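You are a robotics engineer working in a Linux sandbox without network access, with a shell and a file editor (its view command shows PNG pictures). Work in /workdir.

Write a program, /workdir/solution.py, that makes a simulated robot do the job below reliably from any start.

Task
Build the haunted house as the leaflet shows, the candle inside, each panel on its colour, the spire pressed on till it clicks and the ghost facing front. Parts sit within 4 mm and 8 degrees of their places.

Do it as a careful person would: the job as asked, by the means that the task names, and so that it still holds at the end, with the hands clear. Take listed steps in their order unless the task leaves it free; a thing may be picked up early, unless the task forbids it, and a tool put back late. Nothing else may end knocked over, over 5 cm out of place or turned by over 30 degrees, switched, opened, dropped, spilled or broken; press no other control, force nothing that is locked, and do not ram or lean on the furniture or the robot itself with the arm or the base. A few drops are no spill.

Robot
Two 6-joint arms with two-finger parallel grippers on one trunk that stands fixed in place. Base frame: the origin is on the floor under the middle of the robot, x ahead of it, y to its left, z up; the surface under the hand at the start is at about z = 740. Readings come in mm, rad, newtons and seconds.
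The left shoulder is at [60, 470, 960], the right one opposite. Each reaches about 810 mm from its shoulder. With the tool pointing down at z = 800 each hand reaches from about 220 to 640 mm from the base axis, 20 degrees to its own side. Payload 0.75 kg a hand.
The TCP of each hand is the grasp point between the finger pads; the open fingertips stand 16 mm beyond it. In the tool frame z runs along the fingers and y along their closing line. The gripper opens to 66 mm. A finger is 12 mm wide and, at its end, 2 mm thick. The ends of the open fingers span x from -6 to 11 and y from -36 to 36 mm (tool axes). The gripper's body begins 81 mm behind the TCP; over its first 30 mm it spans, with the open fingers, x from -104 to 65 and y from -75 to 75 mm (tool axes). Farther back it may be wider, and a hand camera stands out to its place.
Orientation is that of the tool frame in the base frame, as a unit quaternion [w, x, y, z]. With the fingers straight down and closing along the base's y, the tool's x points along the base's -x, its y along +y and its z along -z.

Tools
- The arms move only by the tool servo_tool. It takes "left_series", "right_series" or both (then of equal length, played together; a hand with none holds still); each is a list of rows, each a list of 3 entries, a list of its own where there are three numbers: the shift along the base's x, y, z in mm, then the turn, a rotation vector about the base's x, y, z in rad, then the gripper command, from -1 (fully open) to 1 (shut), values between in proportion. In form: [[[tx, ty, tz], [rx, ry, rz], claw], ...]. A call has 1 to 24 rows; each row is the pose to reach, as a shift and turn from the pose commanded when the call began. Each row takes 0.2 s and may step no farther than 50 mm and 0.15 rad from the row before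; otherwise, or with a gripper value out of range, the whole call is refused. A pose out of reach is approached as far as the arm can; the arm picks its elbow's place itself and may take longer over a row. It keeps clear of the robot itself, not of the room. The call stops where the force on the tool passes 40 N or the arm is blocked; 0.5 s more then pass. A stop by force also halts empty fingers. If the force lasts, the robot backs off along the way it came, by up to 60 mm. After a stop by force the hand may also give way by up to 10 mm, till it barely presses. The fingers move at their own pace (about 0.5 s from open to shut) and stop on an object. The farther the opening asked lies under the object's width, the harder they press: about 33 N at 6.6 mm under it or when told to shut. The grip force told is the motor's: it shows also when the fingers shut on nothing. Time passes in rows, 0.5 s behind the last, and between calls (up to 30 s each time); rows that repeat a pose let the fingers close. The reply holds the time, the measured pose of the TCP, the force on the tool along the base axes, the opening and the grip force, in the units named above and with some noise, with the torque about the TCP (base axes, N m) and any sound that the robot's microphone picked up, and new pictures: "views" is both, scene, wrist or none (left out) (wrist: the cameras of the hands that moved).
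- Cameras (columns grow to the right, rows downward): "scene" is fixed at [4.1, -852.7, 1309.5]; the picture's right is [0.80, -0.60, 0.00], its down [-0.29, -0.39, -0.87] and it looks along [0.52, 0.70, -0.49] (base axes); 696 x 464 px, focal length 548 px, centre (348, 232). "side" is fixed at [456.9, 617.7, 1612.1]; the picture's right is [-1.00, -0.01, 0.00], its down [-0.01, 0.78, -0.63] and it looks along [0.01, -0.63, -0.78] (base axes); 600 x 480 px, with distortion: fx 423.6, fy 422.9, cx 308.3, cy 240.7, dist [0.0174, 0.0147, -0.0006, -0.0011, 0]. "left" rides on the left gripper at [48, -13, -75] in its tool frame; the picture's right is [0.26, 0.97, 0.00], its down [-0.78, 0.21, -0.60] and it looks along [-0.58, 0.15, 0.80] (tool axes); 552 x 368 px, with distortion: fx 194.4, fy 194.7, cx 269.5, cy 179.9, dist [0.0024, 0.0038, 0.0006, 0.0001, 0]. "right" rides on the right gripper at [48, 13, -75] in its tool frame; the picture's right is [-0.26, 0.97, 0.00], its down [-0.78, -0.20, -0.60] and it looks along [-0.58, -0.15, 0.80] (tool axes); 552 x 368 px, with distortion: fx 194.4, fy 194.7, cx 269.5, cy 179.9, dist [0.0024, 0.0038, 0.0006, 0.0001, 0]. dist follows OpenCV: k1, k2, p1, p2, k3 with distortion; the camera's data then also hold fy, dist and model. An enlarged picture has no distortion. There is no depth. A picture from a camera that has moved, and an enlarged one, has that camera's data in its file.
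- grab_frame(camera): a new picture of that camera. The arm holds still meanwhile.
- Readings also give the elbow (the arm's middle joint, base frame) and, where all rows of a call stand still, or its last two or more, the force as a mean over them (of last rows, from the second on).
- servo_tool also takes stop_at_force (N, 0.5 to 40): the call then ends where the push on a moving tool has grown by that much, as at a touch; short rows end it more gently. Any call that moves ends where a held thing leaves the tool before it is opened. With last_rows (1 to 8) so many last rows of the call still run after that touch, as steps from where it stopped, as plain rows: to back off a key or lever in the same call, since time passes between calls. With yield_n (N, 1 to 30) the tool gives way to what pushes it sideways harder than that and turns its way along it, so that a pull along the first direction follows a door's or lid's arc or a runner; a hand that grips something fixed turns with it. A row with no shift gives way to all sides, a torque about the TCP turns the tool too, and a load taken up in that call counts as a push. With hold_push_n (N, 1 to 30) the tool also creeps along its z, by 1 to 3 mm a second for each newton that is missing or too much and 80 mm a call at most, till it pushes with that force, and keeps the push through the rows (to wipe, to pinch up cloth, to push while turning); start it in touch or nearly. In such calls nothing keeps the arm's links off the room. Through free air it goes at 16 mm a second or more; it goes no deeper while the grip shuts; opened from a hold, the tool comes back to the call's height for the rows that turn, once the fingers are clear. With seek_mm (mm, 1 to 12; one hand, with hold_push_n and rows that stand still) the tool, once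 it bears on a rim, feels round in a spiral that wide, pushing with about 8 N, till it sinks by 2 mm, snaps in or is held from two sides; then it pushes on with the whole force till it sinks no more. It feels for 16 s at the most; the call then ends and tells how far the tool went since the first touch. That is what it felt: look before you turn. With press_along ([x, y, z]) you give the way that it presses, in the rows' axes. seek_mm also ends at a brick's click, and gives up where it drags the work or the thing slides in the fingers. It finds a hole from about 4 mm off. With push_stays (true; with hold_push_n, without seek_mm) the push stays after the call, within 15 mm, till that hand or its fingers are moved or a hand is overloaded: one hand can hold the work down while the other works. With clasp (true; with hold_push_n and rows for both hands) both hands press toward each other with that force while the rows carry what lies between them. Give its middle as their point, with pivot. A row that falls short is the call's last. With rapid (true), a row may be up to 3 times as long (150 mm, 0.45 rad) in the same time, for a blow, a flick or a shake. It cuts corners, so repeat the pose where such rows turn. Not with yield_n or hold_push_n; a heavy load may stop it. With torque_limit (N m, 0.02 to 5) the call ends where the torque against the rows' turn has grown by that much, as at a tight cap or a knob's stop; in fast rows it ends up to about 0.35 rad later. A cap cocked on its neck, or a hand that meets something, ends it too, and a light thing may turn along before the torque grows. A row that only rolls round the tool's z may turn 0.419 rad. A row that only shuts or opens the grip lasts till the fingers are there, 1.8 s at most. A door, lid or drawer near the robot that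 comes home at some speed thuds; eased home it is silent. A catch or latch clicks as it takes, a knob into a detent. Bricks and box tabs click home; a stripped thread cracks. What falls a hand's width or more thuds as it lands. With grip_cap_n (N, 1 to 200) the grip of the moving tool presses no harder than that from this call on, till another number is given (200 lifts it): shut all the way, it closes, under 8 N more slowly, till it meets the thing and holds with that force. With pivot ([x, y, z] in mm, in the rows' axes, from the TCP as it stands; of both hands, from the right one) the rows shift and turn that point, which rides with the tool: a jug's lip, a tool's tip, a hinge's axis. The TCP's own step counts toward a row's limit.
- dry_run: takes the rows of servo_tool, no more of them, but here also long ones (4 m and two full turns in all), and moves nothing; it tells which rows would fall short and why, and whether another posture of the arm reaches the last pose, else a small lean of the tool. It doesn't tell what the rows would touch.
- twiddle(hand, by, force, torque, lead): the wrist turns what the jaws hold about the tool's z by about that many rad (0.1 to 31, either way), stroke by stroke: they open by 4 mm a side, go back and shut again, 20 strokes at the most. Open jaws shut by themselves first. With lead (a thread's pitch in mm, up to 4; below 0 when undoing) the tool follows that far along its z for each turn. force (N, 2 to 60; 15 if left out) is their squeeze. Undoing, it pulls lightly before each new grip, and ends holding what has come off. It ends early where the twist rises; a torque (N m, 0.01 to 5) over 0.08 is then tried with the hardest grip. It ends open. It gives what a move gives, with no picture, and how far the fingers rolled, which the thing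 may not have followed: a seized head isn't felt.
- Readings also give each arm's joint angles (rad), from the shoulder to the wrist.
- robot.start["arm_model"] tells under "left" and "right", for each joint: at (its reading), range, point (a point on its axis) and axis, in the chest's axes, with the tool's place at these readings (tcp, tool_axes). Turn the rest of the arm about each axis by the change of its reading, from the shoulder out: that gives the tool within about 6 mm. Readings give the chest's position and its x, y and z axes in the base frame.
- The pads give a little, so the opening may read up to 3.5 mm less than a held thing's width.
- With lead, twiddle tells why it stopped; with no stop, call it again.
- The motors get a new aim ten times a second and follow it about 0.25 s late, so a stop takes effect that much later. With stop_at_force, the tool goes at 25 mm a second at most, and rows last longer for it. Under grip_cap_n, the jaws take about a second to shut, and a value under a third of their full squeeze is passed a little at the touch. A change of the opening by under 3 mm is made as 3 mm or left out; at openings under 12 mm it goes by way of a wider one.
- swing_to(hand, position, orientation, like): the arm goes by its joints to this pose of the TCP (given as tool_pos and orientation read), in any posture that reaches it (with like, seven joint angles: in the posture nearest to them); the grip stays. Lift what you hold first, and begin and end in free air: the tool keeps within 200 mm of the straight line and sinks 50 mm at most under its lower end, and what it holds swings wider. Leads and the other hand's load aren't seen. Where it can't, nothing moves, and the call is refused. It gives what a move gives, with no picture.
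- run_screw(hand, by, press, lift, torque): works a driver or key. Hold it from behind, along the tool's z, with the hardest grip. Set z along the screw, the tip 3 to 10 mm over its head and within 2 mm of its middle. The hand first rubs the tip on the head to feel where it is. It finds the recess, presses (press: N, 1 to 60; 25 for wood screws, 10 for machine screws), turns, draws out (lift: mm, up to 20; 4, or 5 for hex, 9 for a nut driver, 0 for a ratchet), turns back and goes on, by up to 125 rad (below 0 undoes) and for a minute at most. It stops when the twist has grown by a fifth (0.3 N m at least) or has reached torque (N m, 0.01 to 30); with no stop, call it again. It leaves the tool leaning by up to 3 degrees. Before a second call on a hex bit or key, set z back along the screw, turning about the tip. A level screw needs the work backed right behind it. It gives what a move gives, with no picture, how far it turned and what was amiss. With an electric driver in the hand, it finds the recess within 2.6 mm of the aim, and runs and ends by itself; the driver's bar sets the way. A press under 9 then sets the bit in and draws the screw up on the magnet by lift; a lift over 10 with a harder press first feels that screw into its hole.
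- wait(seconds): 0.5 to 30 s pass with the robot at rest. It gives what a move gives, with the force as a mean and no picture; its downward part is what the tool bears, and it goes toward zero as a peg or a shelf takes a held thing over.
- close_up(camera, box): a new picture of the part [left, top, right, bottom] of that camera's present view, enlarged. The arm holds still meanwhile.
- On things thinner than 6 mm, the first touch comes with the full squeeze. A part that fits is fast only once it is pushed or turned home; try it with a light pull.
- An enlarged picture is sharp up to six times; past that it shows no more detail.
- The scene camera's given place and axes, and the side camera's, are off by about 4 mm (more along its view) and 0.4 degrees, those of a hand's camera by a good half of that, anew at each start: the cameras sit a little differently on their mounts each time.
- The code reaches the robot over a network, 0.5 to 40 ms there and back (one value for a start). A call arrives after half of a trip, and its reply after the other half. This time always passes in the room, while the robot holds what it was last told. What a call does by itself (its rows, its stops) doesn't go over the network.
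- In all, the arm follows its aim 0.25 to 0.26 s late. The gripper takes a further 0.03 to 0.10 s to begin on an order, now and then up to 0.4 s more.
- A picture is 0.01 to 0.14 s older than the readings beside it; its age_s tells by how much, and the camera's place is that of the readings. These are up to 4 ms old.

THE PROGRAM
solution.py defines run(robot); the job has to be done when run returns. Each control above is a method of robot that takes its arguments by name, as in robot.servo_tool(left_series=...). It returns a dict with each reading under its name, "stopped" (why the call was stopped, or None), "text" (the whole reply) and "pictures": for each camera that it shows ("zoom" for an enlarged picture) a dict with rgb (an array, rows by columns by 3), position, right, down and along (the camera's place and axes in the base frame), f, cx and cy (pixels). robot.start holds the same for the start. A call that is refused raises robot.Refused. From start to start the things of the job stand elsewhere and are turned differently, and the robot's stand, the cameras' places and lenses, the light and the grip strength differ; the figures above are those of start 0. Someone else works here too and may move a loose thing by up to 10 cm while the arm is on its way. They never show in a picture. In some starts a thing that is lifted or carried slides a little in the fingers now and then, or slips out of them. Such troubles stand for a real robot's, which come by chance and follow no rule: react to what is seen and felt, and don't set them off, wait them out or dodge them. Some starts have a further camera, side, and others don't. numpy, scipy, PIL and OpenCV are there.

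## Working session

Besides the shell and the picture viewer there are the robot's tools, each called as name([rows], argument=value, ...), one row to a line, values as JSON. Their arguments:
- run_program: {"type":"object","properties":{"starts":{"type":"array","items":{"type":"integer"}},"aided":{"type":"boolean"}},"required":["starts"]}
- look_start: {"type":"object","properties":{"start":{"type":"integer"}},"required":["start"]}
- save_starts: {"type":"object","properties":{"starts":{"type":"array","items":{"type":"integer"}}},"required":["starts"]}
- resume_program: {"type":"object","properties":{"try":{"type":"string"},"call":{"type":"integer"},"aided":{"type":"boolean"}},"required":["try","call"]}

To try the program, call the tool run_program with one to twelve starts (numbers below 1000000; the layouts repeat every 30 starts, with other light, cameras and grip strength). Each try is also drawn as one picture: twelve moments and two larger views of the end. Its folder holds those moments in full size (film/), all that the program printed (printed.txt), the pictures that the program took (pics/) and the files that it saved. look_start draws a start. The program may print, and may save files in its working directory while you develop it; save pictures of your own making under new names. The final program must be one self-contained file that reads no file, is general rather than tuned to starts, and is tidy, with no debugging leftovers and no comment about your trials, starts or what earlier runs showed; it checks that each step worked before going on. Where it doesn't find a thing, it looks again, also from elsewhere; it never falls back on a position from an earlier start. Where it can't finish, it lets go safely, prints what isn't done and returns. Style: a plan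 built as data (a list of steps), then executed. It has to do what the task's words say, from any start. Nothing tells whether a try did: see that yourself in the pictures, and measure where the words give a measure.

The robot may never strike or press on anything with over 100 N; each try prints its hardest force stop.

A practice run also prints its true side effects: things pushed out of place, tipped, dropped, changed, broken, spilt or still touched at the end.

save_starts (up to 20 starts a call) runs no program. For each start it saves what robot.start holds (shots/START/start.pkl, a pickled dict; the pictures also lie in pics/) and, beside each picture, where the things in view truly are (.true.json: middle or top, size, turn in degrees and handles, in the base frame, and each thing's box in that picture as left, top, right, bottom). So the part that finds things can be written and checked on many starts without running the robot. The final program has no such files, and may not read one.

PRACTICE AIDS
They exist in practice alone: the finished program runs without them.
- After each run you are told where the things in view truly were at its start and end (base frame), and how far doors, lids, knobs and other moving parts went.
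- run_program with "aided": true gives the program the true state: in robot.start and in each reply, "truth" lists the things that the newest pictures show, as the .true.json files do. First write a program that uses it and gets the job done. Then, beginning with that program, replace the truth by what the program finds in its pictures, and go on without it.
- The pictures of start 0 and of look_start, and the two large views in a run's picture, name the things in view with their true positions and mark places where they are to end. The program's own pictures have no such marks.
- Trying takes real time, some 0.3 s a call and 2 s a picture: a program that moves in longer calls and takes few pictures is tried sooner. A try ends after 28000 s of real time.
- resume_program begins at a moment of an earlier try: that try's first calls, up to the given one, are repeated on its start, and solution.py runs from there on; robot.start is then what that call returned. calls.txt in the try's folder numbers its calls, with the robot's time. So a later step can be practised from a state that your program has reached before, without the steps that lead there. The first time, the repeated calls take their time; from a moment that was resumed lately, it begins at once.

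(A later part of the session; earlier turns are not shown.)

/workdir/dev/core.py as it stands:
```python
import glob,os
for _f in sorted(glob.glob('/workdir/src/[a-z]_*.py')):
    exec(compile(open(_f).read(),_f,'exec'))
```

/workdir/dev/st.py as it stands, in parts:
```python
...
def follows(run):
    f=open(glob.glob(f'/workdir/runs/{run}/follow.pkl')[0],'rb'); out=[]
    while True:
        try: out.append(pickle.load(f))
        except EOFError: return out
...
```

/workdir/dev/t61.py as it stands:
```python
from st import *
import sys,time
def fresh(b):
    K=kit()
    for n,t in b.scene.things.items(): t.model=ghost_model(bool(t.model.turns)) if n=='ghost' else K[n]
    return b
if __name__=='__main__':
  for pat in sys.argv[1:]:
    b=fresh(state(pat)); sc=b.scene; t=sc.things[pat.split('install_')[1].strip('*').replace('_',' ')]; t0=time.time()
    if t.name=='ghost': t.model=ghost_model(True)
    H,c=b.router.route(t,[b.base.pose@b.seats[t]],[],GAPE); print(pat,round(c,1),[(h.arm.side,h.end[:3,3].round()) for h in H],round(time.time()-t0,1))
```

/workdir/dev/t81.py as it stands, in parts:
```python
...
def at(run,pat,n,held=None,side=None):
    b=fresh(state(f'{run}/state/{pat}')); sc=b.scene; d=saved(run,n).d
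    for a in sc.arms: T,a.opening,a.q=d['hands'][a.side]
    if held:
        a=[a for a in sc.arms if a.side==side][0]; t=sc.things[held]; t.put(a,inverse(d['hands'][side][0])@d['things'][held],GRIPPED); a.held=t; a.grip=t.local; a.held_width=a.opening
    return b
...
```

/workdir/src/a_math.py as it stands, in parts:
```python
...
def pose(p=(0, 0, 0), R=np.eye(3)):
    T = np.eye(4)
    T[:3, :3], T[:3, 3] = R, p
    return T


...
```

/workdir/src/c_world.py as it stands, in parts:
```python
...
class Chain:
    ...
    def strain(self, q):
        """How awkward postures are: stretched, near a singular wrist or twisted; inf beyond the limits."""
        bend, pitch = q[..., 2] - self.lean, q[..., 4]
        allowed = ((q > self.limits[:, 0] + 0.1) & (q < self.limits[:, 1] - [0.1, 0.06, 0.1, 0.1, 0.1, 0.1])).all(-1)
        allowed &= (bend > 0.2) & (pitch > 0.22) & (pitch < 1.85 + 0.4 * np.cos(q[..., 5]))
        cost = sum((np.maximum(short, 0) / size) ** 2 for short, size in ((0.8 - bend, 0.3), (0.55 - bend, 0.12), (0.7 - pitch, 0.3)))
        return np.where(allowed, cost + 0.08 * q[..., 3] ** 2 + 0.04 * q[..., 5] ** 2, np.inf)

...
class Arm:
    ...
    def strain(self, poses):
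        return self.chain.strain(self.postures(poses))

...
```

```bash
cd /workdir && cat src/c_world.py; cat dev/t81.py dev/st.py
```

```text
# ---------------------------------------------------------------- what is known

class Belief:
    """One Kalman filter over the errors of all arms and things."""

    def __init__(self):
        self.cover = np.zeros((0, 0))
        self.members = []

    def enrol(self, member, deviations):
        n, k = len(self.cover), len(deviations)
        self.cover = np.pad(self.cover, (0, k))
        member.span = np.arange(n, n + k)
        self.members.append(member)
        self.loosen(member.span, np.diag(np.square(deviations)))

    def fade(self, span, keep):
        self.cover[span, :] *= keep
        self.cover[:, span] *= keep

    def transform(self, span, A):
        self.cover[span, :] = A @ self.cover[span, :]
        self.cover[:, span] = self.cover[:, span] @ A.T

    def loosen(self, span, cover):
        self.cover[np.ix_(span, span)] += cover

    def correct(self, H, measured, information, noise):
        """Takes in a measured twist H x, known with this information and this further noise."""
        S = H @ self.cover @ H.T + noise
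        weight = np.linalg.solve(np.eye(6) + information @ S, information)
        lever = self.cover @ H.T
        step = lever @ weight @ measured
        self.cover = self.cover - lever @ weight @ lever.T
        self.cover = (self.cover + self.cover.T) / 2 + np.diag((0.03 * step) ** 2)
        for member in self.members:
            member.absorb(step[member.span])


class Thing:
    """A rigid thing, posed relative to its holder: the room (None), another thing or an arm."""

    def __init__(self, belief, name, model):
        self.belief, self.name, self.model = belief, name, model
        self.holder, self.local, self.placed = None, np.eye(4), False
        self.home, self.missed, self.fast = None, False, False
        self.haunts = {}    # by host, a spot in which it may sit
        belief.enrol(self, np.zeros(6))

    @property
    def pose(self):
        return self.local if self.holder is None else self.holder.pose @ self.local

    @property
    def found(self):
        return self.placed and (not isinstance(self.holder, Thing) or self.holder.found)

    def put(self, holder, local, deviations):
        self.holder, self.local, self.placed = holder, local, True
        self.belief.fade(self.span, 0)
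        self.loosen(deviations)

    def loosen(self, deviations):
        """Adds doubt about its pose, given in its holder's axes; in a hand it turns about the pads."""
        A = adjoint(inverse(self.local) @ pose(PAD if isinstance(self.holder, Arm) else self.local[:3, 3]))
        self.belief.loosen(self.span, A @ np.diag(np.square(deviations)) @ A.T)

    def hand_to(self, holder, deviations):
        self.put(holder, self.pose if holder is None else inverse(holder.pose) @ self.pose, deviations)

    def count_as(self, T):
        """Takes the one of its alike poses that is nearest to T for its pose."""
        turn = min(self.model.alike(np.eye(4)), key=lambda turn: norm(gap(self.pose @ turn, T)[3:]))
        self.local = self.local @ turn
        self.belief.transform(self.span, adjoint(inverse(turn)))

    def absorb(self, step):
        self.local = self.local @ from_twist(step)

    def jacobian(self):
        """How the filter's errors move this thing, as twists in the base frame."""
        J = np.zeros((6, len(self.belief.cover))) if self.holder is None else self.holder.jacobian()
        J[:, self.span] = adjoint(self.pose)
        return J


# ---------------------------------------------------------------- the arms

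class Chain:
    """An arm's nominal kinematics: waist, shoulder, elbow, forearm roll, wrist pitch and roll."""

    def __init__(self, model, chest):
        real = [0, 1, 3, 4, 5, 6]
        points, at = np.array(model['point']), np.array(model['at'])[real]
        self.limits = np.array(model['range'])[real]
        self.shoulder = points[1] + chest
        self.sign = np.sign(model['axis'][0][2])
        self.upper = (rot_z(self.sign * at[0]) @ rot_y(at[1])).T @ (points[3] - points[1]) * [1, 0, 1]
        self.lean = np.arctan2(self.upper[0], self.upper[2])
        self.fore = norm(points[5] - points[3])
        self.hand = norm(np.array(model['tcp']) - points[5])

    def links(self, q):
        """The tool's pose, a point on each joint's axis with the axis, and the forearm's pose."""
        s = self.sign
        A = rot_z(s * q[0])
        elbow = self.shoulder + A @ rot_y(q[1]) @ self.upper
        B = A @ rot_y(q[1] + q[2])
        wrist = elbow + B[:, 2] * self.fore
        C = B @ rot_z(s * q[3])
        R = C @ rot_y(q[4]) @ rot_z(s * q[5])
        return (pose(wrist + R[:, 2] * self.hand, R),
                np.array([self.shoulder, self.shoulder, elbow, wrist, wrist, wrist]),
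                np.array([s * UP, A[:, 1], A[:, 1], s * B[:, 2], C[:, 1], s * R[:, 2]]), pose(elbow, C))

    def forward(self, q):
        return self.links(q)[0]

    def jacobian(self, q, point):
        """The shift of a point that rides with the tool, and the tool's turn, for each joint."""
        _, pivots, axes, _ = self.links(q)
        return np.c_[np.cross(axes, point - pivots), axes].T

    def angles(self, T):
        """The joint angles for tool poses, with the elbow up and the wrist bent forward."""
        w = T[..., :3, 3] - T[..., :3, 2] * self.hand - self.shoulder
        upper, s = norm(self.upper), self.sign
        bend = np.arccos(np.clip(((w * w).sum(-1) - upper ** 2 - self.fore ** 2) / (2 * upper * self.fore), -1, 1))
        heading = np.arctan2(w[..., 1], w[..., 0])
        pitch = (np.arctan2(np.hypot(w[..., 0], w[..., 1]), w[..., 2])
                 - np.arctan2(self.fore * np.sin(bend), upper + self.fore * np.cos(bend)))
        ch, sh, cp, sp = (f(a)[..., None] for a in (heading, pitch + bend) for f in (np.cos, np.sin))
        ahead = ch * T[..., 0, :3] + sh * T[..., 1, :3]
        x, y, z = cp * ahead - sp * T[..., 2, :3], ch * T[..., 1, :3] - sh * T[..., 0, :3], sp * ahead + cp * T[..., 2, :3]
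        return np.stack([s * heading, pitch - self.lean, bend + self.lean, s * np.arctan2(y[..., 2], x[..., 2]),
                         np.arccos(np.clip(z[..., 2], -1, 1)), s * np.arctan2(z[..., 1], -z[..., 0])], -1)

    def strain(self, q):
        """How awkward postures are: stretched, near a singular wrist or twisted; inf beyond the limits."""
        bend, pitch = q[..., 2] - self.lean, q[..., 4]
        allowed = ((q > self.limits[:, 0] + 0.1) & (q < self.limits[:, 1] - [0.1, 0.06, 0.1, 0.1, 0.1, 0.1])).all(-1)
        allowed &= (bend > 0.2) & (pitch > 0.22) & (pitch < 1.85 + 0.4 * np.cos(q[..., 5]))
        cost = sum((np.maximum(short, 0) / size) ** 2 for short, size in ((0.8 - bend, 0.3), (0.55 - bend, 0.12), (0.7 - pitch, 0.3)))
        return np.where(allowed, cost + 0.08 * q[..., 3] ** 2 + 0.04 * q[..., 5] ** 2, np.inf)

    def within(self, q):
        """The nearest posture that is not stretched, singular or at a limit."""
        low, high = self.limits.T + [[0.08], [-0.05]]
        low[2], low[4], high[4] = self.lean + 0.15, 0.2, 1.9 + 0.4 * np.cos(q[5])
        return np.clip(q, low, high)

    def weight(self, q):
        """Roughly the torque of the arm's own weight on each joint, in N m."""
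        T, pivots, axes, _ = self.links(q)
        shoulder, elbow, wrist = pivots[1:4]
        masses = [(0.8, shoulder + 0.7 * (elbow - shoulder), 2), (0.73, elbow + 0.63 * (wrist - elbow), 4),
                  (0.9, apply(T, (-5, 0, -120)), 6)]
        torque = np.zeros(6)
        for mass, centre, joints in masses:
            arm = centre - pivots[:joints]
            torque[:joints] += 9.81e-3 * mass * (arm[:, 0] * axes[:joints, 1] - arm[:, 1] * axes[:joints, 0])
        return torque


class Arm:
    """One arm: its readings, what it truly does, and moves that make up for its joints' friction."""

    ZERO, SAG, SLACK, STAND, MOUNT = (slice(k, k + 6) for k in range(0, 30, 6))
    SLACK_SIZE = np.array([1.2, 0.8, 0.8, 1.5, 1.5, 2.0]) * 1e-3
    STIFFNESS = np.array([210.0, 220.0, 300.0, 68.0, 70.0, 25.0])

    def __init__(self, robot, belief, side):
        self.robot, self.belief, self.side = robot, belief, side
        start = robot.start
        model = start['arm_model'][side]
        self.chain = Chain(model, np.array(start['chest position']))
        self.flank = np.sign(self.chain.shoulder[1])
        self.errors = np.zeros(30)
        belief.enrol(self, np.r_[np.array([1.2, 0.6, 0.6, 3, 3, 3]) * DEG, 0, 5e-4, 1e-3, 5e-3, 5e-3, 5e-3,
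                                 self.SLACK_SIZE, spread(4, 3, 0.3, 0), spread(1.8, 1.8, 0.25, 0.25)])
        self.lens = start['pictures'][side]
        self.read(start)
        self.q = np.array(model['at'])[[0, 1, 3, 4, 5, 6]]
        self.mount = inverse(self.chain.forward(self.q)) @ camera_pose(self.lens)
        self.command = self.chain.forward(self.q)
        self.in_step = False
        self.claw, self.stopped, self.clicked = -1.0, None, False
        self.held, self.held_width, self.grip = None, 0.0, None
        self.balance = np.zeros(3)

    # what it truly does

    def read(self, reply):
        side = self.side
        self.opening, self.grip_force = reply[side + '_opening'], reply[side + '_grip_force']
        self.force = np.array(reply.get(side + '_mean force', reply[side + '_ft_force']))
        self.q = np.array(reply[side + '_joint angles'])[[0, 1, 3, 4, 5, 6]]
        self.refine(pose(reply[side + '_tool_pos'],
                         Rotation.from_quat(np.roll(reply[side + '_orientation'], -1)).as_matrix()), 1e-3)

    def refine(self, T, angle_noise):
        """Sharpens the rounded joint readings by the tool pose that was read with them."""
        scale = np.r_[[1 / 0.1] * 3, [1 / angle_noise] * 3]
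        J = self.chain.jacobian(self.q, T[:3, 3]) * scale[:, None]
        miss = gap(self.chain.forward(self.q), T) * scale
        self.q = self.q + np.linalg.solve(J.T @ J + np.eye(6) / 1e-3 ** 2, J.T @ miss)

    def true_angles(self, q):
        e = self.errors
        return q + e[self.ZERO] + e[self.SLACK] + e[self.SAG] * self.chain.weight(q)

    def stand(self):
        return pose(self.chain.shoulder) @ from_twist(self.errors[self.STAND]) @ pose(-self.chain.shoulder)

    def pose_at(self, q):
        return self.stand() @ self.chain.forward(self.true_angles(q))

    @property
    def pose(self):
        return self.pose_at(self.q)

    def body(self, q, opening=None):
        """The posed models of the hand and the forearm at these readings."""
        hand, _, _, forearm = self.chain.links(self.true_angles(q))
        stand = self.stand()
        return [(stand @ hand, hand_model(round(self.opening if opening is None else opening))), (stand @ forearm, FOREARM)]

    @property
    def eye(self):
        """The camera's true pose in the tool frame."""
        return self.mount @ from_twist(self.errors[self.MOUNT])

    def absorb(self, step):
        self.errors += step

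    def jacobian(self, of_camera=False):
        J = np.zeros((6, len(self.belief.cover)))
        joints = self.chain.jacobian(self.true_angles(self.q), np.zeros(3))
        J[:, self.span] = np.c_[joints, joints * self.chain.weight(self.q), joints, adjoint(pose(self.chain.shoulder)),
                                adjoint(self.pose @ self.eye) * of_camera]
        return J

    def posture(self, T):
        """The readings at which the tool truly has this pose."""
        angles = self.chain.angles(inverse(self.stand()) @ T)
        return 2 * angles - self.true_angles(angles)

    def postures(self, poses):
        """Roughly the readings for many tool poses."""
        return self.chain.angles(inverse(self.stand()) @ poses) - self.errors[self.ZERO]

    def strain(self, poses):
        return self.chain.strain(self.postures(poses))

    def forearm_at(self, T):
        return self.chain.links(self.chain.angles(T))[3], FOREARM

    # moving

    def band(self, q):
        """How far each joint reads off its command while it rises (row 0) and falls (row 1)."""
        w = self.chain.weight(q)
        return 1e-3 * np.array([[-2.5, -3.2 + 1.1 * w[1], -0.5, -3 + 8 * w[3], -4.7 + 8 * w[4], -3],
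                                [2.5, 5.7 + 4.9 * w[1], 13.5, 2.3 + 8 * w[3], 3.4 + 8 * w[4], 2.6]])

    def lag(self):
        """How far each joint reads off its command now."""
        J = self.chain.jacobian(self.q, self.command[:3, 3])
        scale = np.r_[1, 1, 1, 200, 200, 200]
        lag = np.zeros(6)
        for _ in range(3):
            miss = gap(self.command, self.chain.forward(self.q - lag)) * scale
            lag += np.linalg.solve((J.T * scale ** 2) @ J + 25 * np.eye(6), (J.T * scale) @ miss)
        return lag

    def moved(self, reply):
        before = self.q
        self.read(reply)
        keep = np.exp(-np.abs(self.q - before).max() / 0.15) * 0.9
        span = self.span[self.SLACK]
        self.errors[self.SLACK] *= keep
        self.belief.fade(span, keep)
        self.belief.loosen(span, np.diag(self.SLACK_SIZE ** 2 * (1 - keep ** 2)))
        self.stopped = reply['stopped']
        self.clicked |= any(sound in reply['text'] for sound in ('snap', 'click'))
        if self.stopped:
            self.command, self.in_step = self.chain.forward(self.q), False
        if self.held and (self.opening < 1 or 'left the tool' in (self.stopped or '')):
            thing, self.held = self.held, None
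            thing.hand_to(None, np.zeros(6))
            thing.placed = False
            raise Trouble(f'the {thing.name} slipped out')

    def get_in_step(self):
        """Rows count from the commanded pose, which a stop leaves unknown; a swing on the spot sets it anew."""
        T = self.chain.forward(self.q - self.band(self.q).mean(0))
        try:
            reply = self.robot.swing_to(hand=self.side, position=T[:3, 3].tolist(), like=np.insert(self.q, 2, 0).tolist(),
                                        orientation=np.roll(Rotation.from_matrix(T[:3, :3]).as_quat(), 1).tolist())
        except self.robot.Refused:
            return
        self.command, self.in_step = T, True
        self.moved(reply)

    def play(self, commands, claws=None, **options):
        """Sends commanded tool poses as rows; False if the robot stopped them."""
        claws = [self.claw] * len(commands) if claws is None else claws
        rows, last = [], self.command
        for T, claw in zip(commands, claws):
            x = gap(last, T)
            parts = int(max(norm(x[:3]) / 48, norm(x[3:]) / 0.14)) + 1
            rows += [(between(last, T, (k + 1) / parts), claw) for k in range(parts)]
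            last = T
        for first in range(0, len(rows), 20):
            series = [[*np.reshape(gap(self.command, T), (2, 3)).tolist(), float(claw)] for T, claw in rows[first:first + 20]]
            reply = self.robot.servo_tool(**{self.side + '_series': series}, **options)
            self.command, self.claw = rows[first:first + 20][-1]
            self.moved(reply)
            if self.stopped:
                return False
        return True

    def follow(self, path, free=True, push=np.zeros(3), rest=1):
        """Leads the joints through these readings, each one ahead by its friction and by a push."""
        lag = self.lag()
        if not self.in_step:
            band = self.band(self.q)
            lag = np.clip(lag, band[0], band[1]) if free else lag
            self.command = self.chain.forward(self.q - lag)
        path = np.array([self.q] + list(path))
        ways, commands = np.zeros(6), []
        for k in range(1, len(path)):
            ahead = path[min(k + 2, len(path) - 1)] - path[k - 1]
            ways = np.where(np.abs(ahead) > 6e-4, np.sign(ahead), ways)
            band = self.band(path[k])
            wanted = np.where(ways > 0, band[0], np.where(ways < 0, band[1], np.clip(lag, band[0], band[1])))
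            if k == 1 and np.abs(wanted - lag).max() > 8e-3:
                commands.append(self.chain.forward(path[0] - lag - 0.9 * (wanted - lag)))
            lag = wanted
            give = self.chain.jacobian(path[k], self.chain.forward(path[k])[:3, 3])[:3].T @ push / 1e3 / self.STIFFNESS
            commands.append(self.chain.forward(path[k] - lag + give))
        done = self.play(commands + commands[-1:] * rest)
        if free and np.abs(self.q - path[-1]).max() > 0.03:
            self.in_step = False
        return done

    def line(self, goal, step, start=None):
        """Readings along the straight line to a true pose, or None where it can't be followed."""
        q = self.q if start is None else start
        origin = self.pose_at(q)
        x = gap(origin, goal)
        count = int(max(norm(x[:3]), norm(x[3:]) * 250) / step) + 1
        path = []
        for k in range(count):
            last, q = q, self.posture(between(origin, goal, (k + 1) / count))
            if q[2] < self.chain.lean + 0.05 or np.abs(q - last).max() > 0.5:
                return None
            path.append(q)
        return path

    def glide(self, goal, step=12.0, **options):
        path = self.line(goal, step)
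        if path is None:
            raise Trouble(f'the {self.side} arm cannot follow its line')
        return self.follow(path, **options)

    def fingers(self, opening, rows=2):
        claw = float(np.clip(1 - opening / 33, -1, 1))
        self.play([self.command] * rows, [claw] * rows)
from t61 import *
def at(run,pat,n,held=None,side=None):
    b=fresh(state(f'{run}/state/{pat}')); sc=b.scene; d=saved(run,n).d
    for a in sc.arms: T,a.opening,a.q=d['hands'][a.side]
    if held:
        a=[a for a in sc.arms if a.side==side][0]; t=sc.things[held]; t.put(a,inverse(d['hands'][side][0])@d['things'][held],GRIPPED); a.held=t; a.grip=t.local; a.held_width=a.opening
    return b
if __name__=='__main__':
  b=at('028_start144','*install_fence_2*',239,'fence 2','left'); sc=b.scene; t=sc.things['fence 2']; mv=b.mover
  H,c=b.router.route(t,[b.base.pose@b.seats[t]],[],GAPE); print(c,H[0].end[:3,3],t.pose[:3,3])
  arm=H[1].arm; g=H[1].grasp; start=t.pose@inverse(H[0].end)@H[1].start; t.count_as(start); arm.opening=20
  space=mv.space_for(arm)
  for d in (110,75,40):
    q=arm.posture(backed(t.pose@g.pose,d)); print(d,q,arm.chain.strain(q),space.clearance(arm.body(q),40),[ (round(Space([x]).clearance(arm.body(q)[:1],60)),round(Space([x]).clearance(arm.body(q)[1:],60))) for x in mv.laden(sc.other(arm),sc.other(arm).q)])
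    for room in (26,55):
        back=mv.escape(arm,q,space,room); out=mv.escape(arm,arm.q,space,room); t0=time.time()
        print('  ',room,back and len(back),out and len(out),back and out and (mv.cross(arm,out[-1],back[-1],space) is not None),round(time.time()-t0,1))
  print(arm.q, arm.pose[:3,3],backed(t.pose@g.pose,0).round(2), sc.other(arm).pose.round(2))
"load a dumped state offline"
from dbg import *
import core,hooks,sys,types
sys.modules['hh']=core
class R:
    class Refused(Exception): pass
def state(pattern):
    return hooks.load(sorted(glob.glob('/workdir/runs/'+pattern))[0],R())
def follows(run):
    f=open(glob.glob(f'/workdir/runs/{run}/follow.pkl')[0],'rb'); out=[]
    while True:
        try: out.append(pickle.load(f))
        except EOFError: return out
core.L=lambda *a:None
```

```bash
cd /workdir/dev && cat > t87.py <<'EOF'
from t81 import *
b=at('032_start154','*install_ghost*',214,'ghost','right'); sc=b.scene; t=sc.things['ghost']; arm=t.holder
print(arm.q, arm.chain.strain(arm.q), arm.pose.round(2), t.pose.round(2), t.model.turns)
print(arm.chain.limits)
F=follows('032_start154')
print(len(F), F[0].keys() if hasattr(F[0],'keys') else type(F[0]))
EOF
python t87.py; sed -n 1,80p hooks.py
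```

```text
[ 0.46  0.93  1.61  1.84  1.43 -2.53] 0.5289684566157329 [[  0.    -0.98  -0.19 415.9 ]
 [ -0.01  -0.19   0.98 -73.51]
 [ -1.    -0.    -0.01 841.27]
 [  0.     0.     0.     1.  ]] [[ -0.87   0.49   0.01 413.61]
 [ -0.49  -0.87   0.01 -63.83]
 [  0.01   0.     1.   807.79]
 [  0.     0.     0.     1.  ]] 0
[[-3.05  3.05]
 [-1.82  1.22]
 [ 0.03  3.11]
 [-3.05  3.05]
 [-1.83  2.2 ]
 [-3.05  3.05]]
529 dict_keys(['side', 'q0', 'lag0', 'path', 'q', 'lag', 'shift', 'band', 'free', 'push', 'held', 'w', 't', 'force'])
"development logging: wraps the classes in the namespace g"
import time,pickle,os,cv2,numpy as np
def install(g,truth=None):
    t0=time.time(); log=open('log.txt','w'); st=dict(n=0,pic=None,im=None); os.makedirs('fit',exist_ok=True)
    np.set_printoptions(precision=1,suppress=True,linewidth=200)
    def L(*a): print('%4d'%(time.time()-t0),*a,file=log,flush=True)
    g['L']=L; Scene,Arm,gap,inverse=g['Scene'],g['Arm'],g['gap'],g['inverse']
    def wrap(cls,name,after=None,before=None):
        f=getattr(cls,name)
        def w(self,*a,**k):
            if before: before(self,*a,**k)
            r=f(self,*a,**k)
            if after: after(r,self,*a,**k)
            return r
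        setattr(cls,name,w)
    def pic(p,sc,arm,points=None):
        st['n']+=1; p.n=st['n']; p.im=cv2.resize(p.rgb[:,:,::-1],None,fx=1.5,fy=1.5,interpolation=cv2.INTER_CUBIC); cv2.imwrite('fit/%03d.jpg'%p.n,p.im)
        pickle.dump(dict(rgb=cv2.imencode('.png',p.rgb)[1],f=p.f,centre=p.centre,T=p.pose,side=arm.side,hands={a.side:(a.pose,a.opening,a.q) for a in sc.arms},things={t.name:t.pose for t in sc.present()}),open('fit/%03d.pkl'%p.n,'wb'))
    wrap(Scene,'picture',pic)
    def fit(f,sc,p,t,laden=False):
        L('  p%d %s %s sh %.2f n %d su %.0f'%(p.n,p.arm.side[0],t.name,f.share,f.count,f.surprise),gap(t.pose,f.pose)*[1,1,1,57,57,57])
        if f.edges is not None:
            u,_,_=f.edges.drawn(p,inverse(p.pose)@f.pose)
            for q,ok in zip((u+.5)*1.5-.5,f.good): cv2.circle(p.im,(int(q[0]*16),int(q[1]*16)),14,(0,255,0) if ok else (0,0,255),-1,cv2.LINE_AA,4)
        cv2.putText(p.im,'%d %s %s %.2f'%(p.n,p.arm.side[0],t.name,f.share),(4,20+20*getattr(p,'k',0)),0,.7,(255,0,255),2); p.k=getattr(p,'k',0)+1
        cv2.imwrite('fit/%03d.jpg'%p.n,p.im)
    wrap(Scene,'fit',fit)
    def moved(r,a,reply):
        a.calls=getattr(a,'calls',0)+1
        if a.stopped: L('  STOP',a.side,a.stopped)
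        for line in reply['text'].split('\n'):
            if 'sound' in line.lower() or 'click' in line.lower() or 'thud' in line.lower(): L('  SOUND',line[:200])
    def moved0(a,reply):
        if reply['stopped']: L('  STOP',a.side,reply['stopped'],'opening',reply[a.side+'_opening'],a.pose[:3,3])
        for line in reply['text'].split('\n'):
            if any(w in line.lower() for w in('sound','click','thud','hear')): L('  SOUND',line[:200])
    wrap(Arm,'moved',None,moved0)
    rec=open('follow.pkl','wb'); f0=Arm.follow
    def follow(a,path,free=True,push=np.zeros(3),rest=1):
        q0,l0,bs=a.q.copy(),a.lag(),0; r=f0(a,path,free,push,rest)
        pickle.dump(dict(side=a.side,q0=q0,lag0=l0,path=np.array(path),q=a.q,lag=a.lag(),shift=bs,band=a.band(a.q),free=free,push=push,held=a.held and a.held.name,w=a.chain.weight(a.q),t=time.time()-t0,force=a.force),rec); rec.flush()
        return r
    Arm.follow=follow
    return wrap,L

class Counted:
    "counts the calls, for resuming"
    def __init__(s,robot,n=0): s.__dict__.update(robot=robot,n=n,start=robot.start,Refused=robot.Refused)
    def __getattr__(s,k):
        f=getattr(s.robot,k)
        def w(*a,**kw):
            s.n+=1
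            return f(*a,**kw)
        return w

import sys,types,traceback
def as_module(g):
    m=types.ModuleType('hh'); m.__dict__.update(g); sys.modules['hh']=m
    for v in g.values():
        if isinstance(v,type) and v.__module__==g['__name__']: v.__module__='hh'
def dump(name,robot,obj):
    class P(pickle.Pickler):
        def persistent_id(s,o): return 'robot' if o is robot else None
    os.makedirs('state',exist_ok=True)
    P(open('state/%04d_%s.pkl'%(robot.n,name.replace(' ','_')),'wb')).dump(obj)
def load(path,robot):
    class U(pickle.Unpickler):
        def persistent_load(s,k): return robot
    robot.n=int(os.path.basename(path)[:4])
    return U(open(path,'rb')).load()
def main(g,robot,run,resume):
    wrap,L0=install(g); robot=Counted(robot); as_module(g); B=g['Builder']; gap,inverse=g['gap'],g['inverse']; t0=time.time()
    def L(*a):
        if a[0]=='=====':
            dump(a[1]+'_'+a[2],robot,a[3]); a=a[:3]+(robot.n,'cpu',int(time.process_time()))
        L0(*a)
    g['L']=L
    wrap(g['Finder'],'search',lambda r,f,t,near=None:L('search',t.name,r))
    def installed(r,b,step):
        t=b.scene.things[step.part]; S=b.base.pose@b.seats[t]
```

```bash
cd /workdir && cat runs/032_start151/printed.txt; awk '/===== install ghost/{f=1} f' runs/032_start151/log.txt | cut -c1-150 | grep -v ' miss [16] \| miss 16 \| miss 10 ' | awk '/ p[0-9]+ /{k=$2" "$4; if(k==last) next; last=k} {print}' | head -90
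```

```text
the post 1 has slid in the fingers; trying again
the purple panel is not where it was; trying again
the ceiling has slid in the fingers; trying again
the roof slipped out; trying again
the ghost does not go in; trying again
the ghost does not go in; trying again
the ghost does not go in; trying again
the ghost does not go in; trying again
the ghost does not go in; trying again
the ghost does not go in; trying again
the ghost does not go in; trying again
the ghost does not go in; trying again
the ghost is not where it was; trying again
the tree has slid in the fingers; trying again
the tree does not go in; trying again
the fence 1 has slid in the fingers; trying again
the fence 1 does not go in; trying again
The haunted house is built.
time 2743 cpu 175
1242 ===== install ghost 668 cpu 81
1243 route ghost 8.0 14.0 [('right', array([368., 180., 752.]), array([ 1., -2., 32.])), ('left', array([437.,  33., 772.]), array([ 1., -0., 33.]))]
1252   p215 r ghost sh 0.95 n 126 su 0 [-0.7  0.2 -0.  -0.2 -0.1  0.1]
1254   p216 r ghost sh 0.91 n 116 su 0 [-0.1  0.1 -0.2 -0.   0.  -0.1]
1256   p217 r ghost sh 0.92 n 117 su 1 [ 0.2  0.3 -0.4 -0.  -0.  -0. ]
1258 reach miss [-0.5 -0.2  0.2] [-0.3  0.2  0.1]
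1259 grip 27.5 [-0.5 -0.   0.2  0.  -0.3 -0. ]
1261 lifted [-0.4  1.4 30. ] [ 3.4 -1.3 -2.7]
1261   p218 r ghost sh 0.89 n 86 su 2 [ 0.1 -0.3 -2.5 -1.5 -0.2 -0.3]
1279   p219 l ghost sh 0.75 n 32 su 0 [-0.  -0.1 -0.5 -0.3  0.5 -0.1]
1280   p220 r ghost sh 0.83 n 71 su 1 [ 0.7  0.4  0.3  0.3 -0.6  0.1]
1283   p221 l ghost sh 0.90 n 49 su 0 [-0.  -0.3  0.1 -0.7  1.  -0.1]
1284   p222 r ghost sh 0.79 n 73 su 0 [ 0.3  0.1 -0.   0.2 -0.3 -0. ]
1286 miss 3 [ 0.7  0.9 -0.9] [ 0.5 -0.3 -0.1]
1287    at 0 left [-0.3  0.   1. ] [-1.6 -5.2  4.5]
1288    at 0 left [0.  0.6 0.7] [-1.7 -4.8  8.5]
1289   p223 l ghost sh 0.93 n 62 su 0 [-0.2 -0.4 -0.2 -0.5  0.5 -0. ]
1289 is down [-0.   0.3  0.6 -0.5  0.3  0.1]
1294   p224 l ghost sh 0.88 n 80 su 0 [-0.2 -0.3  0.6 -0.5  0.1  0.1]
1295   p225 r ghost sh 0.86 n 90 su 1 [-0.5  0.2  0.6  0.2 -0.1  0.3]
1296 route ghost 0.3 14.0 [('left', array([437.,  32., 772.]), array([ 1., -0., 33.]))]
1307   p226 l ghost sh 0.88 n 91 su 0 [-0.5 -0.3  0.1  0.1 -0.1  0.1]
1309   p227 l ghost sh 0.91 n 101 su 0 [-0.1 -0.5  0.2  0.2 -0.1 -0. ]
1311   p228 l ghost sh 0.95 n 94 su 0 [-0.2  0.2  0.1  0.1 -0.1 -0.1]
1312 reach miss [2.6 0.5 2.7] [-0.2  0.  -0.2]
1315   p229 l ghost sh 0.85 n 91 su 0 [-0.  -0.1 -0.1  0.1 -0.  -0. ]
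1317 reach miss [1.3 0.5 1.5] [-0.  -0.1  0.1]
1319 grip 26.5 [ 1.3  0.   1.5  0.   0.  -0. ]
1321 lifted [-0.8  2.2 32.2] [-1.   0.4 -2.4]
1322   p230 l ghost sh 0.89 n 62 su 0 [-0.2  0.1  0.   0.6  0.4 -0.1]
1342   p231 r base sh 0.87 n 145 su 0 [-0.2  0.7  0.2  0.  -0.  -0.1]
1342   p231 r ghost sh 1.00 n 60 su 6 [-0.9 -1.4 -2.6  1.9 -0.2 -0.3]
1343   p232 l base sh 0.98 n 274 su 3 [-1.4 -0.3 -0.6 -0.   0.1 -0. ]
1343   p232 l ghost sh 0.96 n 53 su 1 [-0.1  0.2 -0.3 -0.1  0.2 -0.2]
1346   p233 r base sh 0.88 n 140 su 0 [-0.1  0.3 -0.  -0.   0.  -0. ]
1346   p233 r ghost sh 0.98 n 61 su 0 [ 0.1 -0.   0.1  0.6 -0.2 -0.1]
1347   p234 l base sh 0.97 n 284 su 1 [ 0.1 -0.2 -0.4 -0.1 -0.  -0. ]
1347   p234 l ghost sh 0.93 n 55 su 0 [-0.   0.1 -0.1 -0.1  0.1 -0.2]
1349 miss 3 [-0.2 -2.3 -5.7] [ 0.3  0.1 -0.1]
1354   p235 r base sh 0.90 n 149 su 0 [-0.1  0.1  0.1 -0.  -0.  -0. ]
1354   p235 r ghost sh 1.00 n 61 su 0 [ 0.   0.  -0.1  0.  -0.  -0. ]
1355   p236 l base sh 0.99 n 286 su 0 [ 0.  -0.3 -0.1 -0.   0.   0. ]
1355   p236 l ghost sh 0.93 n 55 su 0 [-0.   0.1  0.1 -0.1  0.2 -0.1]
1357 miss 3 [-3.6 -1.4 -6.9] [ 0.4  0.4 -0.1]
1363   p237 r base sh 0.90 n 148 su 0 [-0.2  0.1  0.  -0.   0.  -0. ]
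1363   p237 r ghost sh 1.00 n 63 su 0 [ 0.1  0.1 -0.1  0.2 -0.1 -0. ]
1364   p238 l base sh 0.96 n 277 su 0 [ 0.3 -0.  -0.2 -0.  -0.   0. ]
1364   p238 l ghost sh 0.93 n 53 su 0 [-0.1  0.   0.1 -0.1  0.1 -0.1]
1366 miss 3 [-2.5 -1.3 -7.8] [ 0.5  0.4 -0.3]
1372   p239 r base sh 0.91 n 150 su 0 [-0.  0.  0. -0.  0. -0.]
1372   p239 r ghost sh 1.00 n 63 su 0 [-0.1 -0.2 -0.2  0.1 -0.1 -0. ]
1373   p240 l base sh 0.98 n 287 su 0 [ 0.1 -0.   0.  -0.   0.   0. ]
1373   p240 l ghost sh 0.92 n 55 su 0 [-0.   0.1  0.  -0.   0.  -0. ]
1375 miss 3 [-3.9  0.3 -8.2] [ 0.7  0.7 -0.4]
1380   p241 r base sh 0.90 n 147 su 0 [ 0.2  0.   0.1 -0.  -0.  -0. ]
1380   p241 r ghost sh 1.00 n 64 su 0 [ 0.3  0.1  0.4  0.1 -0.1  0. ]
1381   p242 l base sh 0.99 n 289 su 0 [ 0.1 -0.1 -0.  -0.   0.   0. ]
1381   p242 l ghost sh 0.94 n 55 su 0 [-0.   0.1 -0.1 -0.1  0.1 -0.1]
1384 miss 3 [-2.1 -2.6 -6. ] [ 0.3  0.4 -0.4]
1385 TROUBLE the ghost does not go in
1386 route ghost 0.1 14.0 [('left', array([437.,  33., 772.]), array([ 2., -0., 38.]))]
1395   p243 r base sh 1.00 n 111 su 1 [ 0.1  0.7  0.2 -0.  -0.1  0. ]
1395   p243 r ghost sh 0.98 n 63 su 0 [-0.1 -0.1  0.  -0.1  0.  -0.2]
1396   p244 l base sh 0.99 n 269 su 0 [-0.1 -0.3 -0.1 -0.   0.   0. ]
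1396   p244 l ghost sh 0.93 n 51 su 0 [ 0.   0.2 -0.  -0.   0.  -0. ]
1399   p245 r base sh 1.00 n 111 su 0 [ 0.1  0.2  0.  -0.  -0.1 -0. ]
1399   p245 r ghost sh 0.98 n 62 su 0 [ 0.1  0.3  0.   0.   0.  -0.1]
1400   p246 l base sh 0.99 n 261 su 0 [ 0.1 -0.2 -0.1 -0.   0.   0. ]
1400   p246 l ghost sh 0.93 n 55 su 0 [ 0.   0.1  0.1 -0.   0.  -0. ]
1403 miss 3 [-3.8 -0.8 -8.8] [ 0.8  0.4 -0.3]
1408   p247 r base sh 0.99 n 97 su 0 [-0.1  0.3 -0.  -0.  -0.  -0.1]
1408   p247 r ghost sh 1.00 n 64 su 0 [-0.1  0.6 -0.4  0.3  0.  -0.1]
1409   p248 l base sh 0.99 n 298 su 1 [ 0.3 -0.6 -0.  -0.1 -0.   0.1]
1409   p248 l ghost sh 0.92 n 55 su 0 [ 0.   0.1  0.2 -0.  -0.  -0. ]
1412 miss 3 [-2.7 -1.6 -8.2] [0.5 0.6 0. ]
1416   p249 r base sh 1.00 n 98 su 0 [ 0. -0.  0. -0. -0. -0.]
1416   p249 r ghost sh 1.00 n 62 su 0 [-0.  -0.   0.3  0.2 -0.  -0.1]
1417   p250 l base sh 0.99 n 297 su 1 [-0.5 -0.1  0.1 -0.   0.1  0. ]
1417   p250 l ghost sh 0.95 n 56 su 0 [ 0.1  0.1  0.1 -0.  -0.  -0. ]
1419 miss 3 [-3.  -1.7 -4.9] [ 0.3  0.3 -0.3]
1424   p251 r base sh 0.98 n 101 su 0 [-0.1 -0.  -0.  -0.  -0.  -0. ]
1424   p251 r ghost sh 0.98 n 60 su 0 [-0.   0.2 -0.1  0.2 -0.1 -0.1]
1425   p252 l base sh 0.99 n 279 su 0 [-0.2 -0.  -0.1 -0.   0.   0. ]
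1425   p252 l ghost sh 0.98 n 55 su 0 [ 0.1  0.   0.3 -0.   0.1 -0.1]
1428 miss 3 [ 0.4 -3.3 -4.5] [ 0.  -0.1 -0.2]
1433   p253 r base sh 1.00 n 107 su 0 [-0.1 -0.  -0.1 -0.  -0.  -0. ]
1433   p253 r ghost sh 1.00 n 65 su 0 [ 0.1  0.2  0.1 -0.1  0.  -0.1]
1433   p254 l base sh 0.97 n 263 su 0 [0.1 0.  0.  0.  0.  0. ]
1433   p254 l ghost sh 0.94 n 54 su 0 [-0.  -0.   0.2 -0.1  0.  -0.1]
1436 miss 3 [-3.7 -1.3 -9. ] [ 0.5  0.4 -0.5]
```

```bash
cd /workdir && awk '$1>=1340 && $1<=1386' runs/032_start151/log.txt | grep -v ' p[0-9]' | cut -c1-120 | head -24; cd dev && cat > t88.py <<'EOF'
from st import *
import sys
np.set_printoptions(precision=1,suppress=True,linewidth=200)
F=follows(sys.argv[1]); a,b=float(sys.argv[2]),float(sys.argv[3])
for f in F:
    if a<=f['t']<=b:
        p=f['path']
        print('%5.0f'%f['t'],f['side'][0],len(p),'move',(p[-1]-f['q0'])*1e3,'err',(f['q']-p[-1])*1e3,'lag',f['lag']*1e3,'F',f['force'])
print(f['q'],F[0].keys())
for f in F:
    if a<=f['t']<=b: g=f
print(g['q'].round(2).tolist(),g['band']*1e3,g['w'])
EOF
python t88.py 032_start151 1340 1378
```

```text
1344 miss 16 [ -2.   -2.9 -18.3] [ 0.4  0.  -0.2]
1347 miss 10 [ -2.9  -1.7 -13.3] [-0.2  0.6  0. ]
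1348 miss 6 [-0.9 -2.6 -6. ] [ 0.1  0.3 -0.2]
1349 miss 3 [-0.2 -2.3 -5.7] [ 0.3  0.1 -0.1]
1352 miss 16 [ -1.1  -4.1 -17.4] [ 0.2 -0.1 -0.3]
1355 miss 10 [ -2.   -2.6 -13.3] [0.2 0.3 0.1]
1356 miss 6 [-2.2 -2.3 -8.5] [0.2 0.2 0. ]
1357 miss 3 [-3.6 -1.4 -6.9] [ 0.4  0.4 -0.1]
1361 miss 16 [ -0.6  -3.6 -18.3] [ 0.3 -0.1 -0.1]
1364 miss 10 [ -2.6  -1.4 -14.7] [0.3 0.6 0.1]
1365 miss 6 [-1.6 -2.7 -7.8] [ 0.2  0.2 -0.1]
1366 miss 3 [-2.5 -1.3 -7.8] [ 0.5  0.4 -0.3]
1369 miss 16 [ -0.5  -4.6 -17.5] [-0.   0.1 -0.1]
1373 miss 10 [ -0.1  -2.7 -12.1] [-0.1  0.  -0.3]
1374 miss 6 [-1.7 -1.7 -9.5] [ 0.2  0.2 -0.3]
1375 miss 3 [-3.9  0.3 -8.2] [ 0.7  0.7 -0.4]
1378 miss 16 [ -1.   -3.4 -19.6] [ 0.3  0.3 -0.1]
1381 miss 10 [ -1.7  -3.7 -13.4] [ 0.1  0.4 -0.1]
1382 miss 6 [-2.1 -2.9 -7.9] [ 0.2  0.4 -0.2]
1384 miss 3 [-2.1 -2.6 -6. ] [ 0.3  0.4 -0.4]
1385 TROUBLE the ghost does not go in
1386 route ghost 0.1 14.0 [('left', array([437.,  33., 772.]), array([ 2., -0., 38.]))]
 1342 l 45 move [  -58.4   301.8  -644.9   444.3    41.5 -3560. ] err [ -7.2 -14.1  21.3   2.6  -4.5  -5.2] lag [-9.7 -6.7 34.8  3.6 -8.4 -8.2] F [-4.7  4.4 -0.9]
 1345 l 3 move [ -6.  -13.3  45.6  29.8 -56.5 -24.7] err [ -8.3 -10.7  13.5   6.3  -6.1  -8.4] lag [-5.8 41.9 13.   1.9 -1.7 -5.8] F [ 5.  -6.  -0.8]
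 1346 l 3 move [ 8.3 18.1 -7.1 -4.7 -7.6  4.4] err [ -6.9 -14.3  13.1   2.5 -11.7  -6.4] lag [-9.4 -7.  26.6  3.4 -7.4 -9.4] F [-1.4  3.1  0.7]
 1349 l 3 move [  1.8  11.7   4.2  11.1 -10.1  -4.1] err [ -3.3 -11.2  21.3  -0.4 -15.5  -3.4] lag [ -5.8  -3.8  20.8  -4.8 -11.2  -0.8] F [ 1.5 -1.4  1.1]
 1350 l 2 move [  3.3  15.  -18.5   1.3   9.    1.3] err [ -4.1 -15.   20.1   3.8  -9.3  -5.7] lag [ -6.6  -7.7  33.6  -0.6 -13.   -8.7] F [-2.1  2.7  1.3]
 1351 l 3 move [ -0.  -20.9 -17.2  -5.   36.6  11.7] err [ -2.5 -15.3  16.3   4.  -11.9 -13.4] lag [ -5.   36.9  29.8   4.9 -15.6 -16.4] F [ 3.5 -1.5 -1.2]
 1352 l 4 move [  7.3  35.4 -34.7  -6.9  14.4  17.5] err [ -8.9 -14.5  23.4   5.9  -9.1  -8.6] lag [-11.4  -7.2  36.9   6.8 -12.8 -11.6] F [-4.2  4.4  0.8]
 1354 l 3 move [  9.   22.1 -17.   -4.2  -4.4   4.4] err [ -7.  -15.8  17.    0.7  -9.2  -7.6] lag [ -9.5  -8.4  30.5   1.6  -4.9 -10.6] F [-2.4  1.9  0.7]
 1356 l 3 move [ 6.2 18.2 -9.8  0.4 -4.1  6.9] err [-6.5 -9.5  9.8  1.7 -3.4 -8.8] lag [ -9.   -2.2  23.3   1.1   1.  -11.8] F [-2.9  3.7  0.9]
 1357 l 2 move [ 6.5 13.5 -7.  -0.8 -3.2  6.7] err [ -6.7 -10.2   6.8   0.9  -5.3  -6.1] lag [-9.2 -2.8 20.3  1.8 -1.  -9.1] F [-0.5  1.   0.5]
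 1359 l 3 move [ -0.  -19.2 -16.3  -4.6  34.1  10.7] err [ -1.6 -12.7  16.3  -0.7  -6.1  -3.2] lag [-4.1 39.6 29.7  0.2 -9.8 -6.2] F [-0.1 -0.2 -3.2]
 1361 l 3 move [  8.9  22.5 -15.1   0.7   4.    7.6] err [ -8.7 -12.2  16.    6.2  -3.3 -10.8] lag [-11.2  -4.9  29.5   1.8  -7.1 -13.8] F [-3.9  4.6  0.2]
 1363 l 3 move [  8.7  19.8  -9.6  -4.5 -10.1   6.6] err [ -7.3 -13.    9.1   2.8  -8.7  -9.9] lag [ -9.8  -5.7  22.6   3.7  -4.3 -12.9] F [-0.6  1.1  0.7]
 1366 l 3 move [ 5.  16.4 -1.6  3.4 -5.5  3.8] err [-6.4 -9.3 11.9  0.9 -6.  -6.2] lag [-8.9 -2.  25.4 -3.4 -1.7 -9.2] F [-3.8  5.1 -0.3]
 1367 l 2 move [ 6.4 13.3 -9.1 -0.  -0.5  4.1] err [ -6.3 -12.9   9.3   2.   -6.4  -4.3] lag [-8.8 -5.6 22.8 -1.5 -8.1 -7.3] F [ 0.6 -0.5  1.2]
 1368 l 3 move [ -0.  -18.1 -15.3  -4.4  32.1  10.2] err [ -2.7 -14.5  15.4   3.6  -9.   -7.2] lag [ -5.2  37.8  28.9   4.5 -12.7 -10.2] F [ 2.  -2.8 -2.3]
 1370 l 4 move [  8.7  29.1 -23.6  -5.1  13.   10.2] err [ -6.6 -14.4  21.7  -0.6  -6.8  -6.6] lag [ -9.1  -7.1  35.2   0.3 -10.5  -9.6] F [-3.8  4.6 -0.6]
 1372 l 3 move [  6.6  22.1 -15.3   2.3  -6.6   2.4] err [ -6.4 -11.   12.5   1.9  -2.8  -0.3] lag [-8.9 -3.7 26.  -2.5  1.6 -3.3] F [-4.   2.7  0.4]
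 1374 l 2 move [ 3.5 14.3 -5.2  3.7 -9.8 -5.6] err [-4.8 -9.8  7.  -0.4 -2.3 -0.2] lag [-7.3 -2.5 20.5 -4.8  2.   2.4] F [-1.9  1.9  0.5]
 1376 l 3 move [ 4.8 13.8 -4.2  1.3 -4.2 -1.9] err [ -5.1 -13.    8.4   1.4 -13.4  -1.4] lag [-7.6 -5.7 21.9 -3.  -9.   1.2] F [ 1.3 -1.4  1.3]
 1377 l 3 move [ -0.  -17.5 -14.8  -4.4  31.1   9.9] err [ -3.1 -13.7  17.7   4.1  -8.4 -11.9] lag [ -5.6  38.6  31.2   5.  -12.  -14.9] F [ 0.6 -1.2 -1.9]
[ 0.2 -0.4  1.9 -0.   1.5  0.2] dict_keys(['side', 'q0', 'lag0', 'path', 'q', 'lag', 'shift', 'band', 'free', 'push', 'held', 'w', 't', 'force'])
[0.78, 0.79, 1.08, 0.24, 1.1, -1.22] [[-2.5  7.2 -0.5 -4.4 -3.6 -3. ]
 [ 2.5 52.  13.5  0.9  4.5  2.6]] [ 0.   9.5  4.  -0.2  0.1 -0. ]
```

```bash
cd /workdir/dev && cat > t89.py <<'EOF'
from st import *
import sys,os
np.set_printoptions(precision=1,suppress=True,linewidth=200)
for run in sorted(glob.glob('/workdir/runs/'+sys.argv[1])):
  F=follows(os.path.basename(run))
  for side in('left','right'):
    out=[]
    G=[f for f in F if f['side']==side and f['free'] and not f['push'].any() and len(f['path'])]
    for t0 in range(0,3000,250):
        E=[]
        for f in G:
            if t0<=f['t']<t0+250:
                p=np.r_[[f['q0']],f['path']]; d=p[-1]-p[max(0,len(p)-3)]
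                E.append(np.where(np.abs(d)>4e-3,-(f['q']-p[-1])*np.sign(d)*1e3,np.nan))
        out.append('%5.1f'%np.nanmedian(np.array(E)[:,:3]) if len(E)>3 else '    -')
    print(run[-8:],side[0],*out)
EOF
python t89.py '032*' 2>/dev/null
```

```text
start149 l   1.0   0.8   0.3   1.0   1.2   0.5   1.4     -     -     -     -     -
start149 r   1.3   1.4   0.2   0.9   1.1   0.6   1.6     -     -     -     -     -
start150 l  -0.0   0.4  -0.3  -0.1   0.9   0.4     -     -     -     -     -     -
start150 r  -0.1  -0.0  -0.9   1.1   0.2   1.1     -     -     -     -     -     -
start151 l   1.0   2.0   1.2   1.2   4.1   8.6   8.6   7.9   4.8   4.4   4.7     -
start151 r   1.0   0.3   1.1   0.9   0.5  -0.4   0.6   0.4   1.4   0.9  -0.3     -
start152 l   1.0   1.7  -0.5   0.3   1.6   2.2     -     -     -     -     -     -
start152 r   1.1   0.6   0.7   1.3   1.0  -0.3     -     -     -     -     -     -
start153 l   0.6   1.6   0.6   1.9   1.2   1.2   1.7     -     -     -     -     -
start153 r   0.1  -0.3  -0.1   1.3  -0.1   0.1   1.8     -     -     -     -     -
start154 l   1.0   0.7   0.5   0.1  -0.0   0.3   1.6   0.7     -     -     -     -
start154 r  -0.4   0.3  -0.4   0.8   0.4   0.5   3.5     -     -     -     -     -
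start155 l   0.8   1.5   0.4   0.5   2.0   2.5     -     -     -     -     -     -
start155 r   0.7  -1.1  -0.2   0.2  -0.1   1.2     -     -     -     -     -     -
start156 l   1.1   1.8  -0.1   1.8     -     -     -     -     -     -     -     -
start156 r   1.9   0.6  -0.1   1.5     -     -     -     -     -     -     -     -
start157 l   0.9   0.4   0.8  -0.3   0.6   0.3     -     -     -     -     -     -
start157 r   1.5   0.5   1.8   1.3   0.7   0.2     -     -     -     -     -     -
start158 l   0.6   0.4  -0.6   1.0  -0.0   0.2     -     -     -     -     -     -
start158 r   1.9   1.3  -0.5   0.5   0.2   0.7     -     -     -     -     -     -
start159 l   1.5   0.1   1.2   1.2  -0.8   1.0     -     -     -     -     -     -
start159 r   1.4   0.2  -0.1   0.5  -0.9  -0.2     -     -     -     -     -     -
start160 l   0.9   0.5   0.9  -0.1   1.2   0.7   0.7     -     -     -     -     -
start160 r   0.9   0.6   0.0   0.7   0.6   0.2   1.4     -     -     -     -     -
```

```bash
cd /workdir/dev && grep '=====\|TROUBLE' ../runs/032_start151/log.txt | cut -c1-70 | tr '\n' ';' | sed 's/===== //g'; echo; cat > t90.py <<'EOF'
from st import *
import sys,os
np.set_printoptions(precision=0,suppress=True,linewidth=200,floatmode='fixed')
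F=follows(sys.argv[1]); side=sys.argv[2]
G=[f for f in F if f['side']==side and f['free'] and not f['push'].any() and len(f['path'])]
for t0 in range(0,3000,100):
    E=[];Q=[]
    for f in G:
        if t0<=f['t']<t0+100:
            p=np.r_[[f['q0']],f['path']]; d=p[-1]-p[max(0,len(p)-3)]
            E.append(np.where(np.abs(d)>4e-3,-(f['q']-p[-1])*np.sign(d)*1e3,np.nan)); Q.append(f['w'][1])
    if len(E)>2: print(t0,len(E),np.nanmedian(E,0),round(np.mean(Q),1))
EOF
python t90.py 032_start151 left 2>/dev/null
```

```text
   0 survey base 0 cpu 0; 210 install candle 101 cpu 21; 263 slide base 133 cpu 23; 307 install post 1 133 cpu 38; 350 TROUBLE the post 1 has slid in the fingers; 379 install post 2 169 cpu 41; 432 install post 3 200 cpu 43; 507 install post 4 240 cpu 46; 570 slide panel rack 278 cpu 48; 612 install yellow panel 299 cpu 54; 730 install green panel 358 cpu 57; 788 install orange panel 394 cpu 59; 851 install purple panel 433 cpu 62; 858 TROUBLE the purple panel is not where it was; 934 install ceiling 488 cpu 66; 977 TROUBLE the ceiling has slid in the fingers;1017 install roof 534 cpu 71;1052 TROUBLE the roof slipped out;1134 install spire 599 cpu 76;1192 install pumpkin 635 cpu 79;1242 install ghost 668 cpu 81;1385 TROUBLE the ghost does not go in;1437 TROUBLE the ghost does not go in;1497 TROUBLE the ghost does not go in;1563 TROUBLE the ghost does not go in;1712 TROUBLE the ghost does not go in;1763 TROUBLE the ghost does not go in;1809 TROUBLE the ghost does not go in;1858 TROUBLE the ghost does not go in;1951 TROUBLE the ghost is not where it was;1965 install tree 1168 cpu 142;2120 TROUBLE the tree has slid in the fingers;2196 TROUBLE the tree does not go in;2398 install fence 1 1436 cpu 158;2504 TROUBLE the fence 1 has slid in the fingers;2589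 TROUBLE the fence 1 does not go in;2632 install fence 2 1574 cpu 167;2707 inspect base 1626 cpu 172;
0 12 [ 1.  1.  1. -1. -2.  0.] 5.2
100 7 [ 0.  3.  1. -1. -1.  1.] 6.8
200 11 [ 1. -0.  4.  3.  2.  4.] 9.2
500 6 [ 2.  2. -1.  1. -4.  4.] 7.7
600 10 [ 0.  3. -0.  2. -2. -0.] 8.4
700 13 [1. 1. 4. 2. 1. 4.] 8.5
800 19 [1. 2. 1. 2. 0. 1.] 8.8
900 20 [ 2. -0.  3.  4. -1. -0.] 8.6
1000 9 [3. 1. 2. 2. 2. 3.] 6.4
1100 3 [-12.   9.   6.   0.  -2.  12.] 3.6
1200 3 [-7.  8.  8. -0.  2.  6.] 6.4
1300 33 [ 7. 11.  9.  0.  5.  6.] 9.0
1400 39 [ 7. 12. 11.  0. -3.  7.] 9.5
1500 24 [ 6. 10.  8.  0. -3.  6.] 9.3
1600 34 [ 5.  9. 10.  0. -0. -0.] 8.4
1700 43 [ 6. 11.  9.  0. -2.  2.] 9.5
1800 32 [ 5. 10.  9.  2. -1.  3.] 9.1
1900 31 [ 5.  7.  5. -1. -3.  1.] 8.6
2200 31 [ 6.  3.  4.  3. -0.  6.] 9.2
2300 14 [ 4.  5.  5.  2. -0. -1.] 9.5
2400 13 [5. 6. 3. 3. 1. 3.] 7.8
2600 22 [ 5.  5.  4. -0.  2.  4.] 9.5
2700 5 [-5.  6.  7.  2. -4.  0.] 5.9
```

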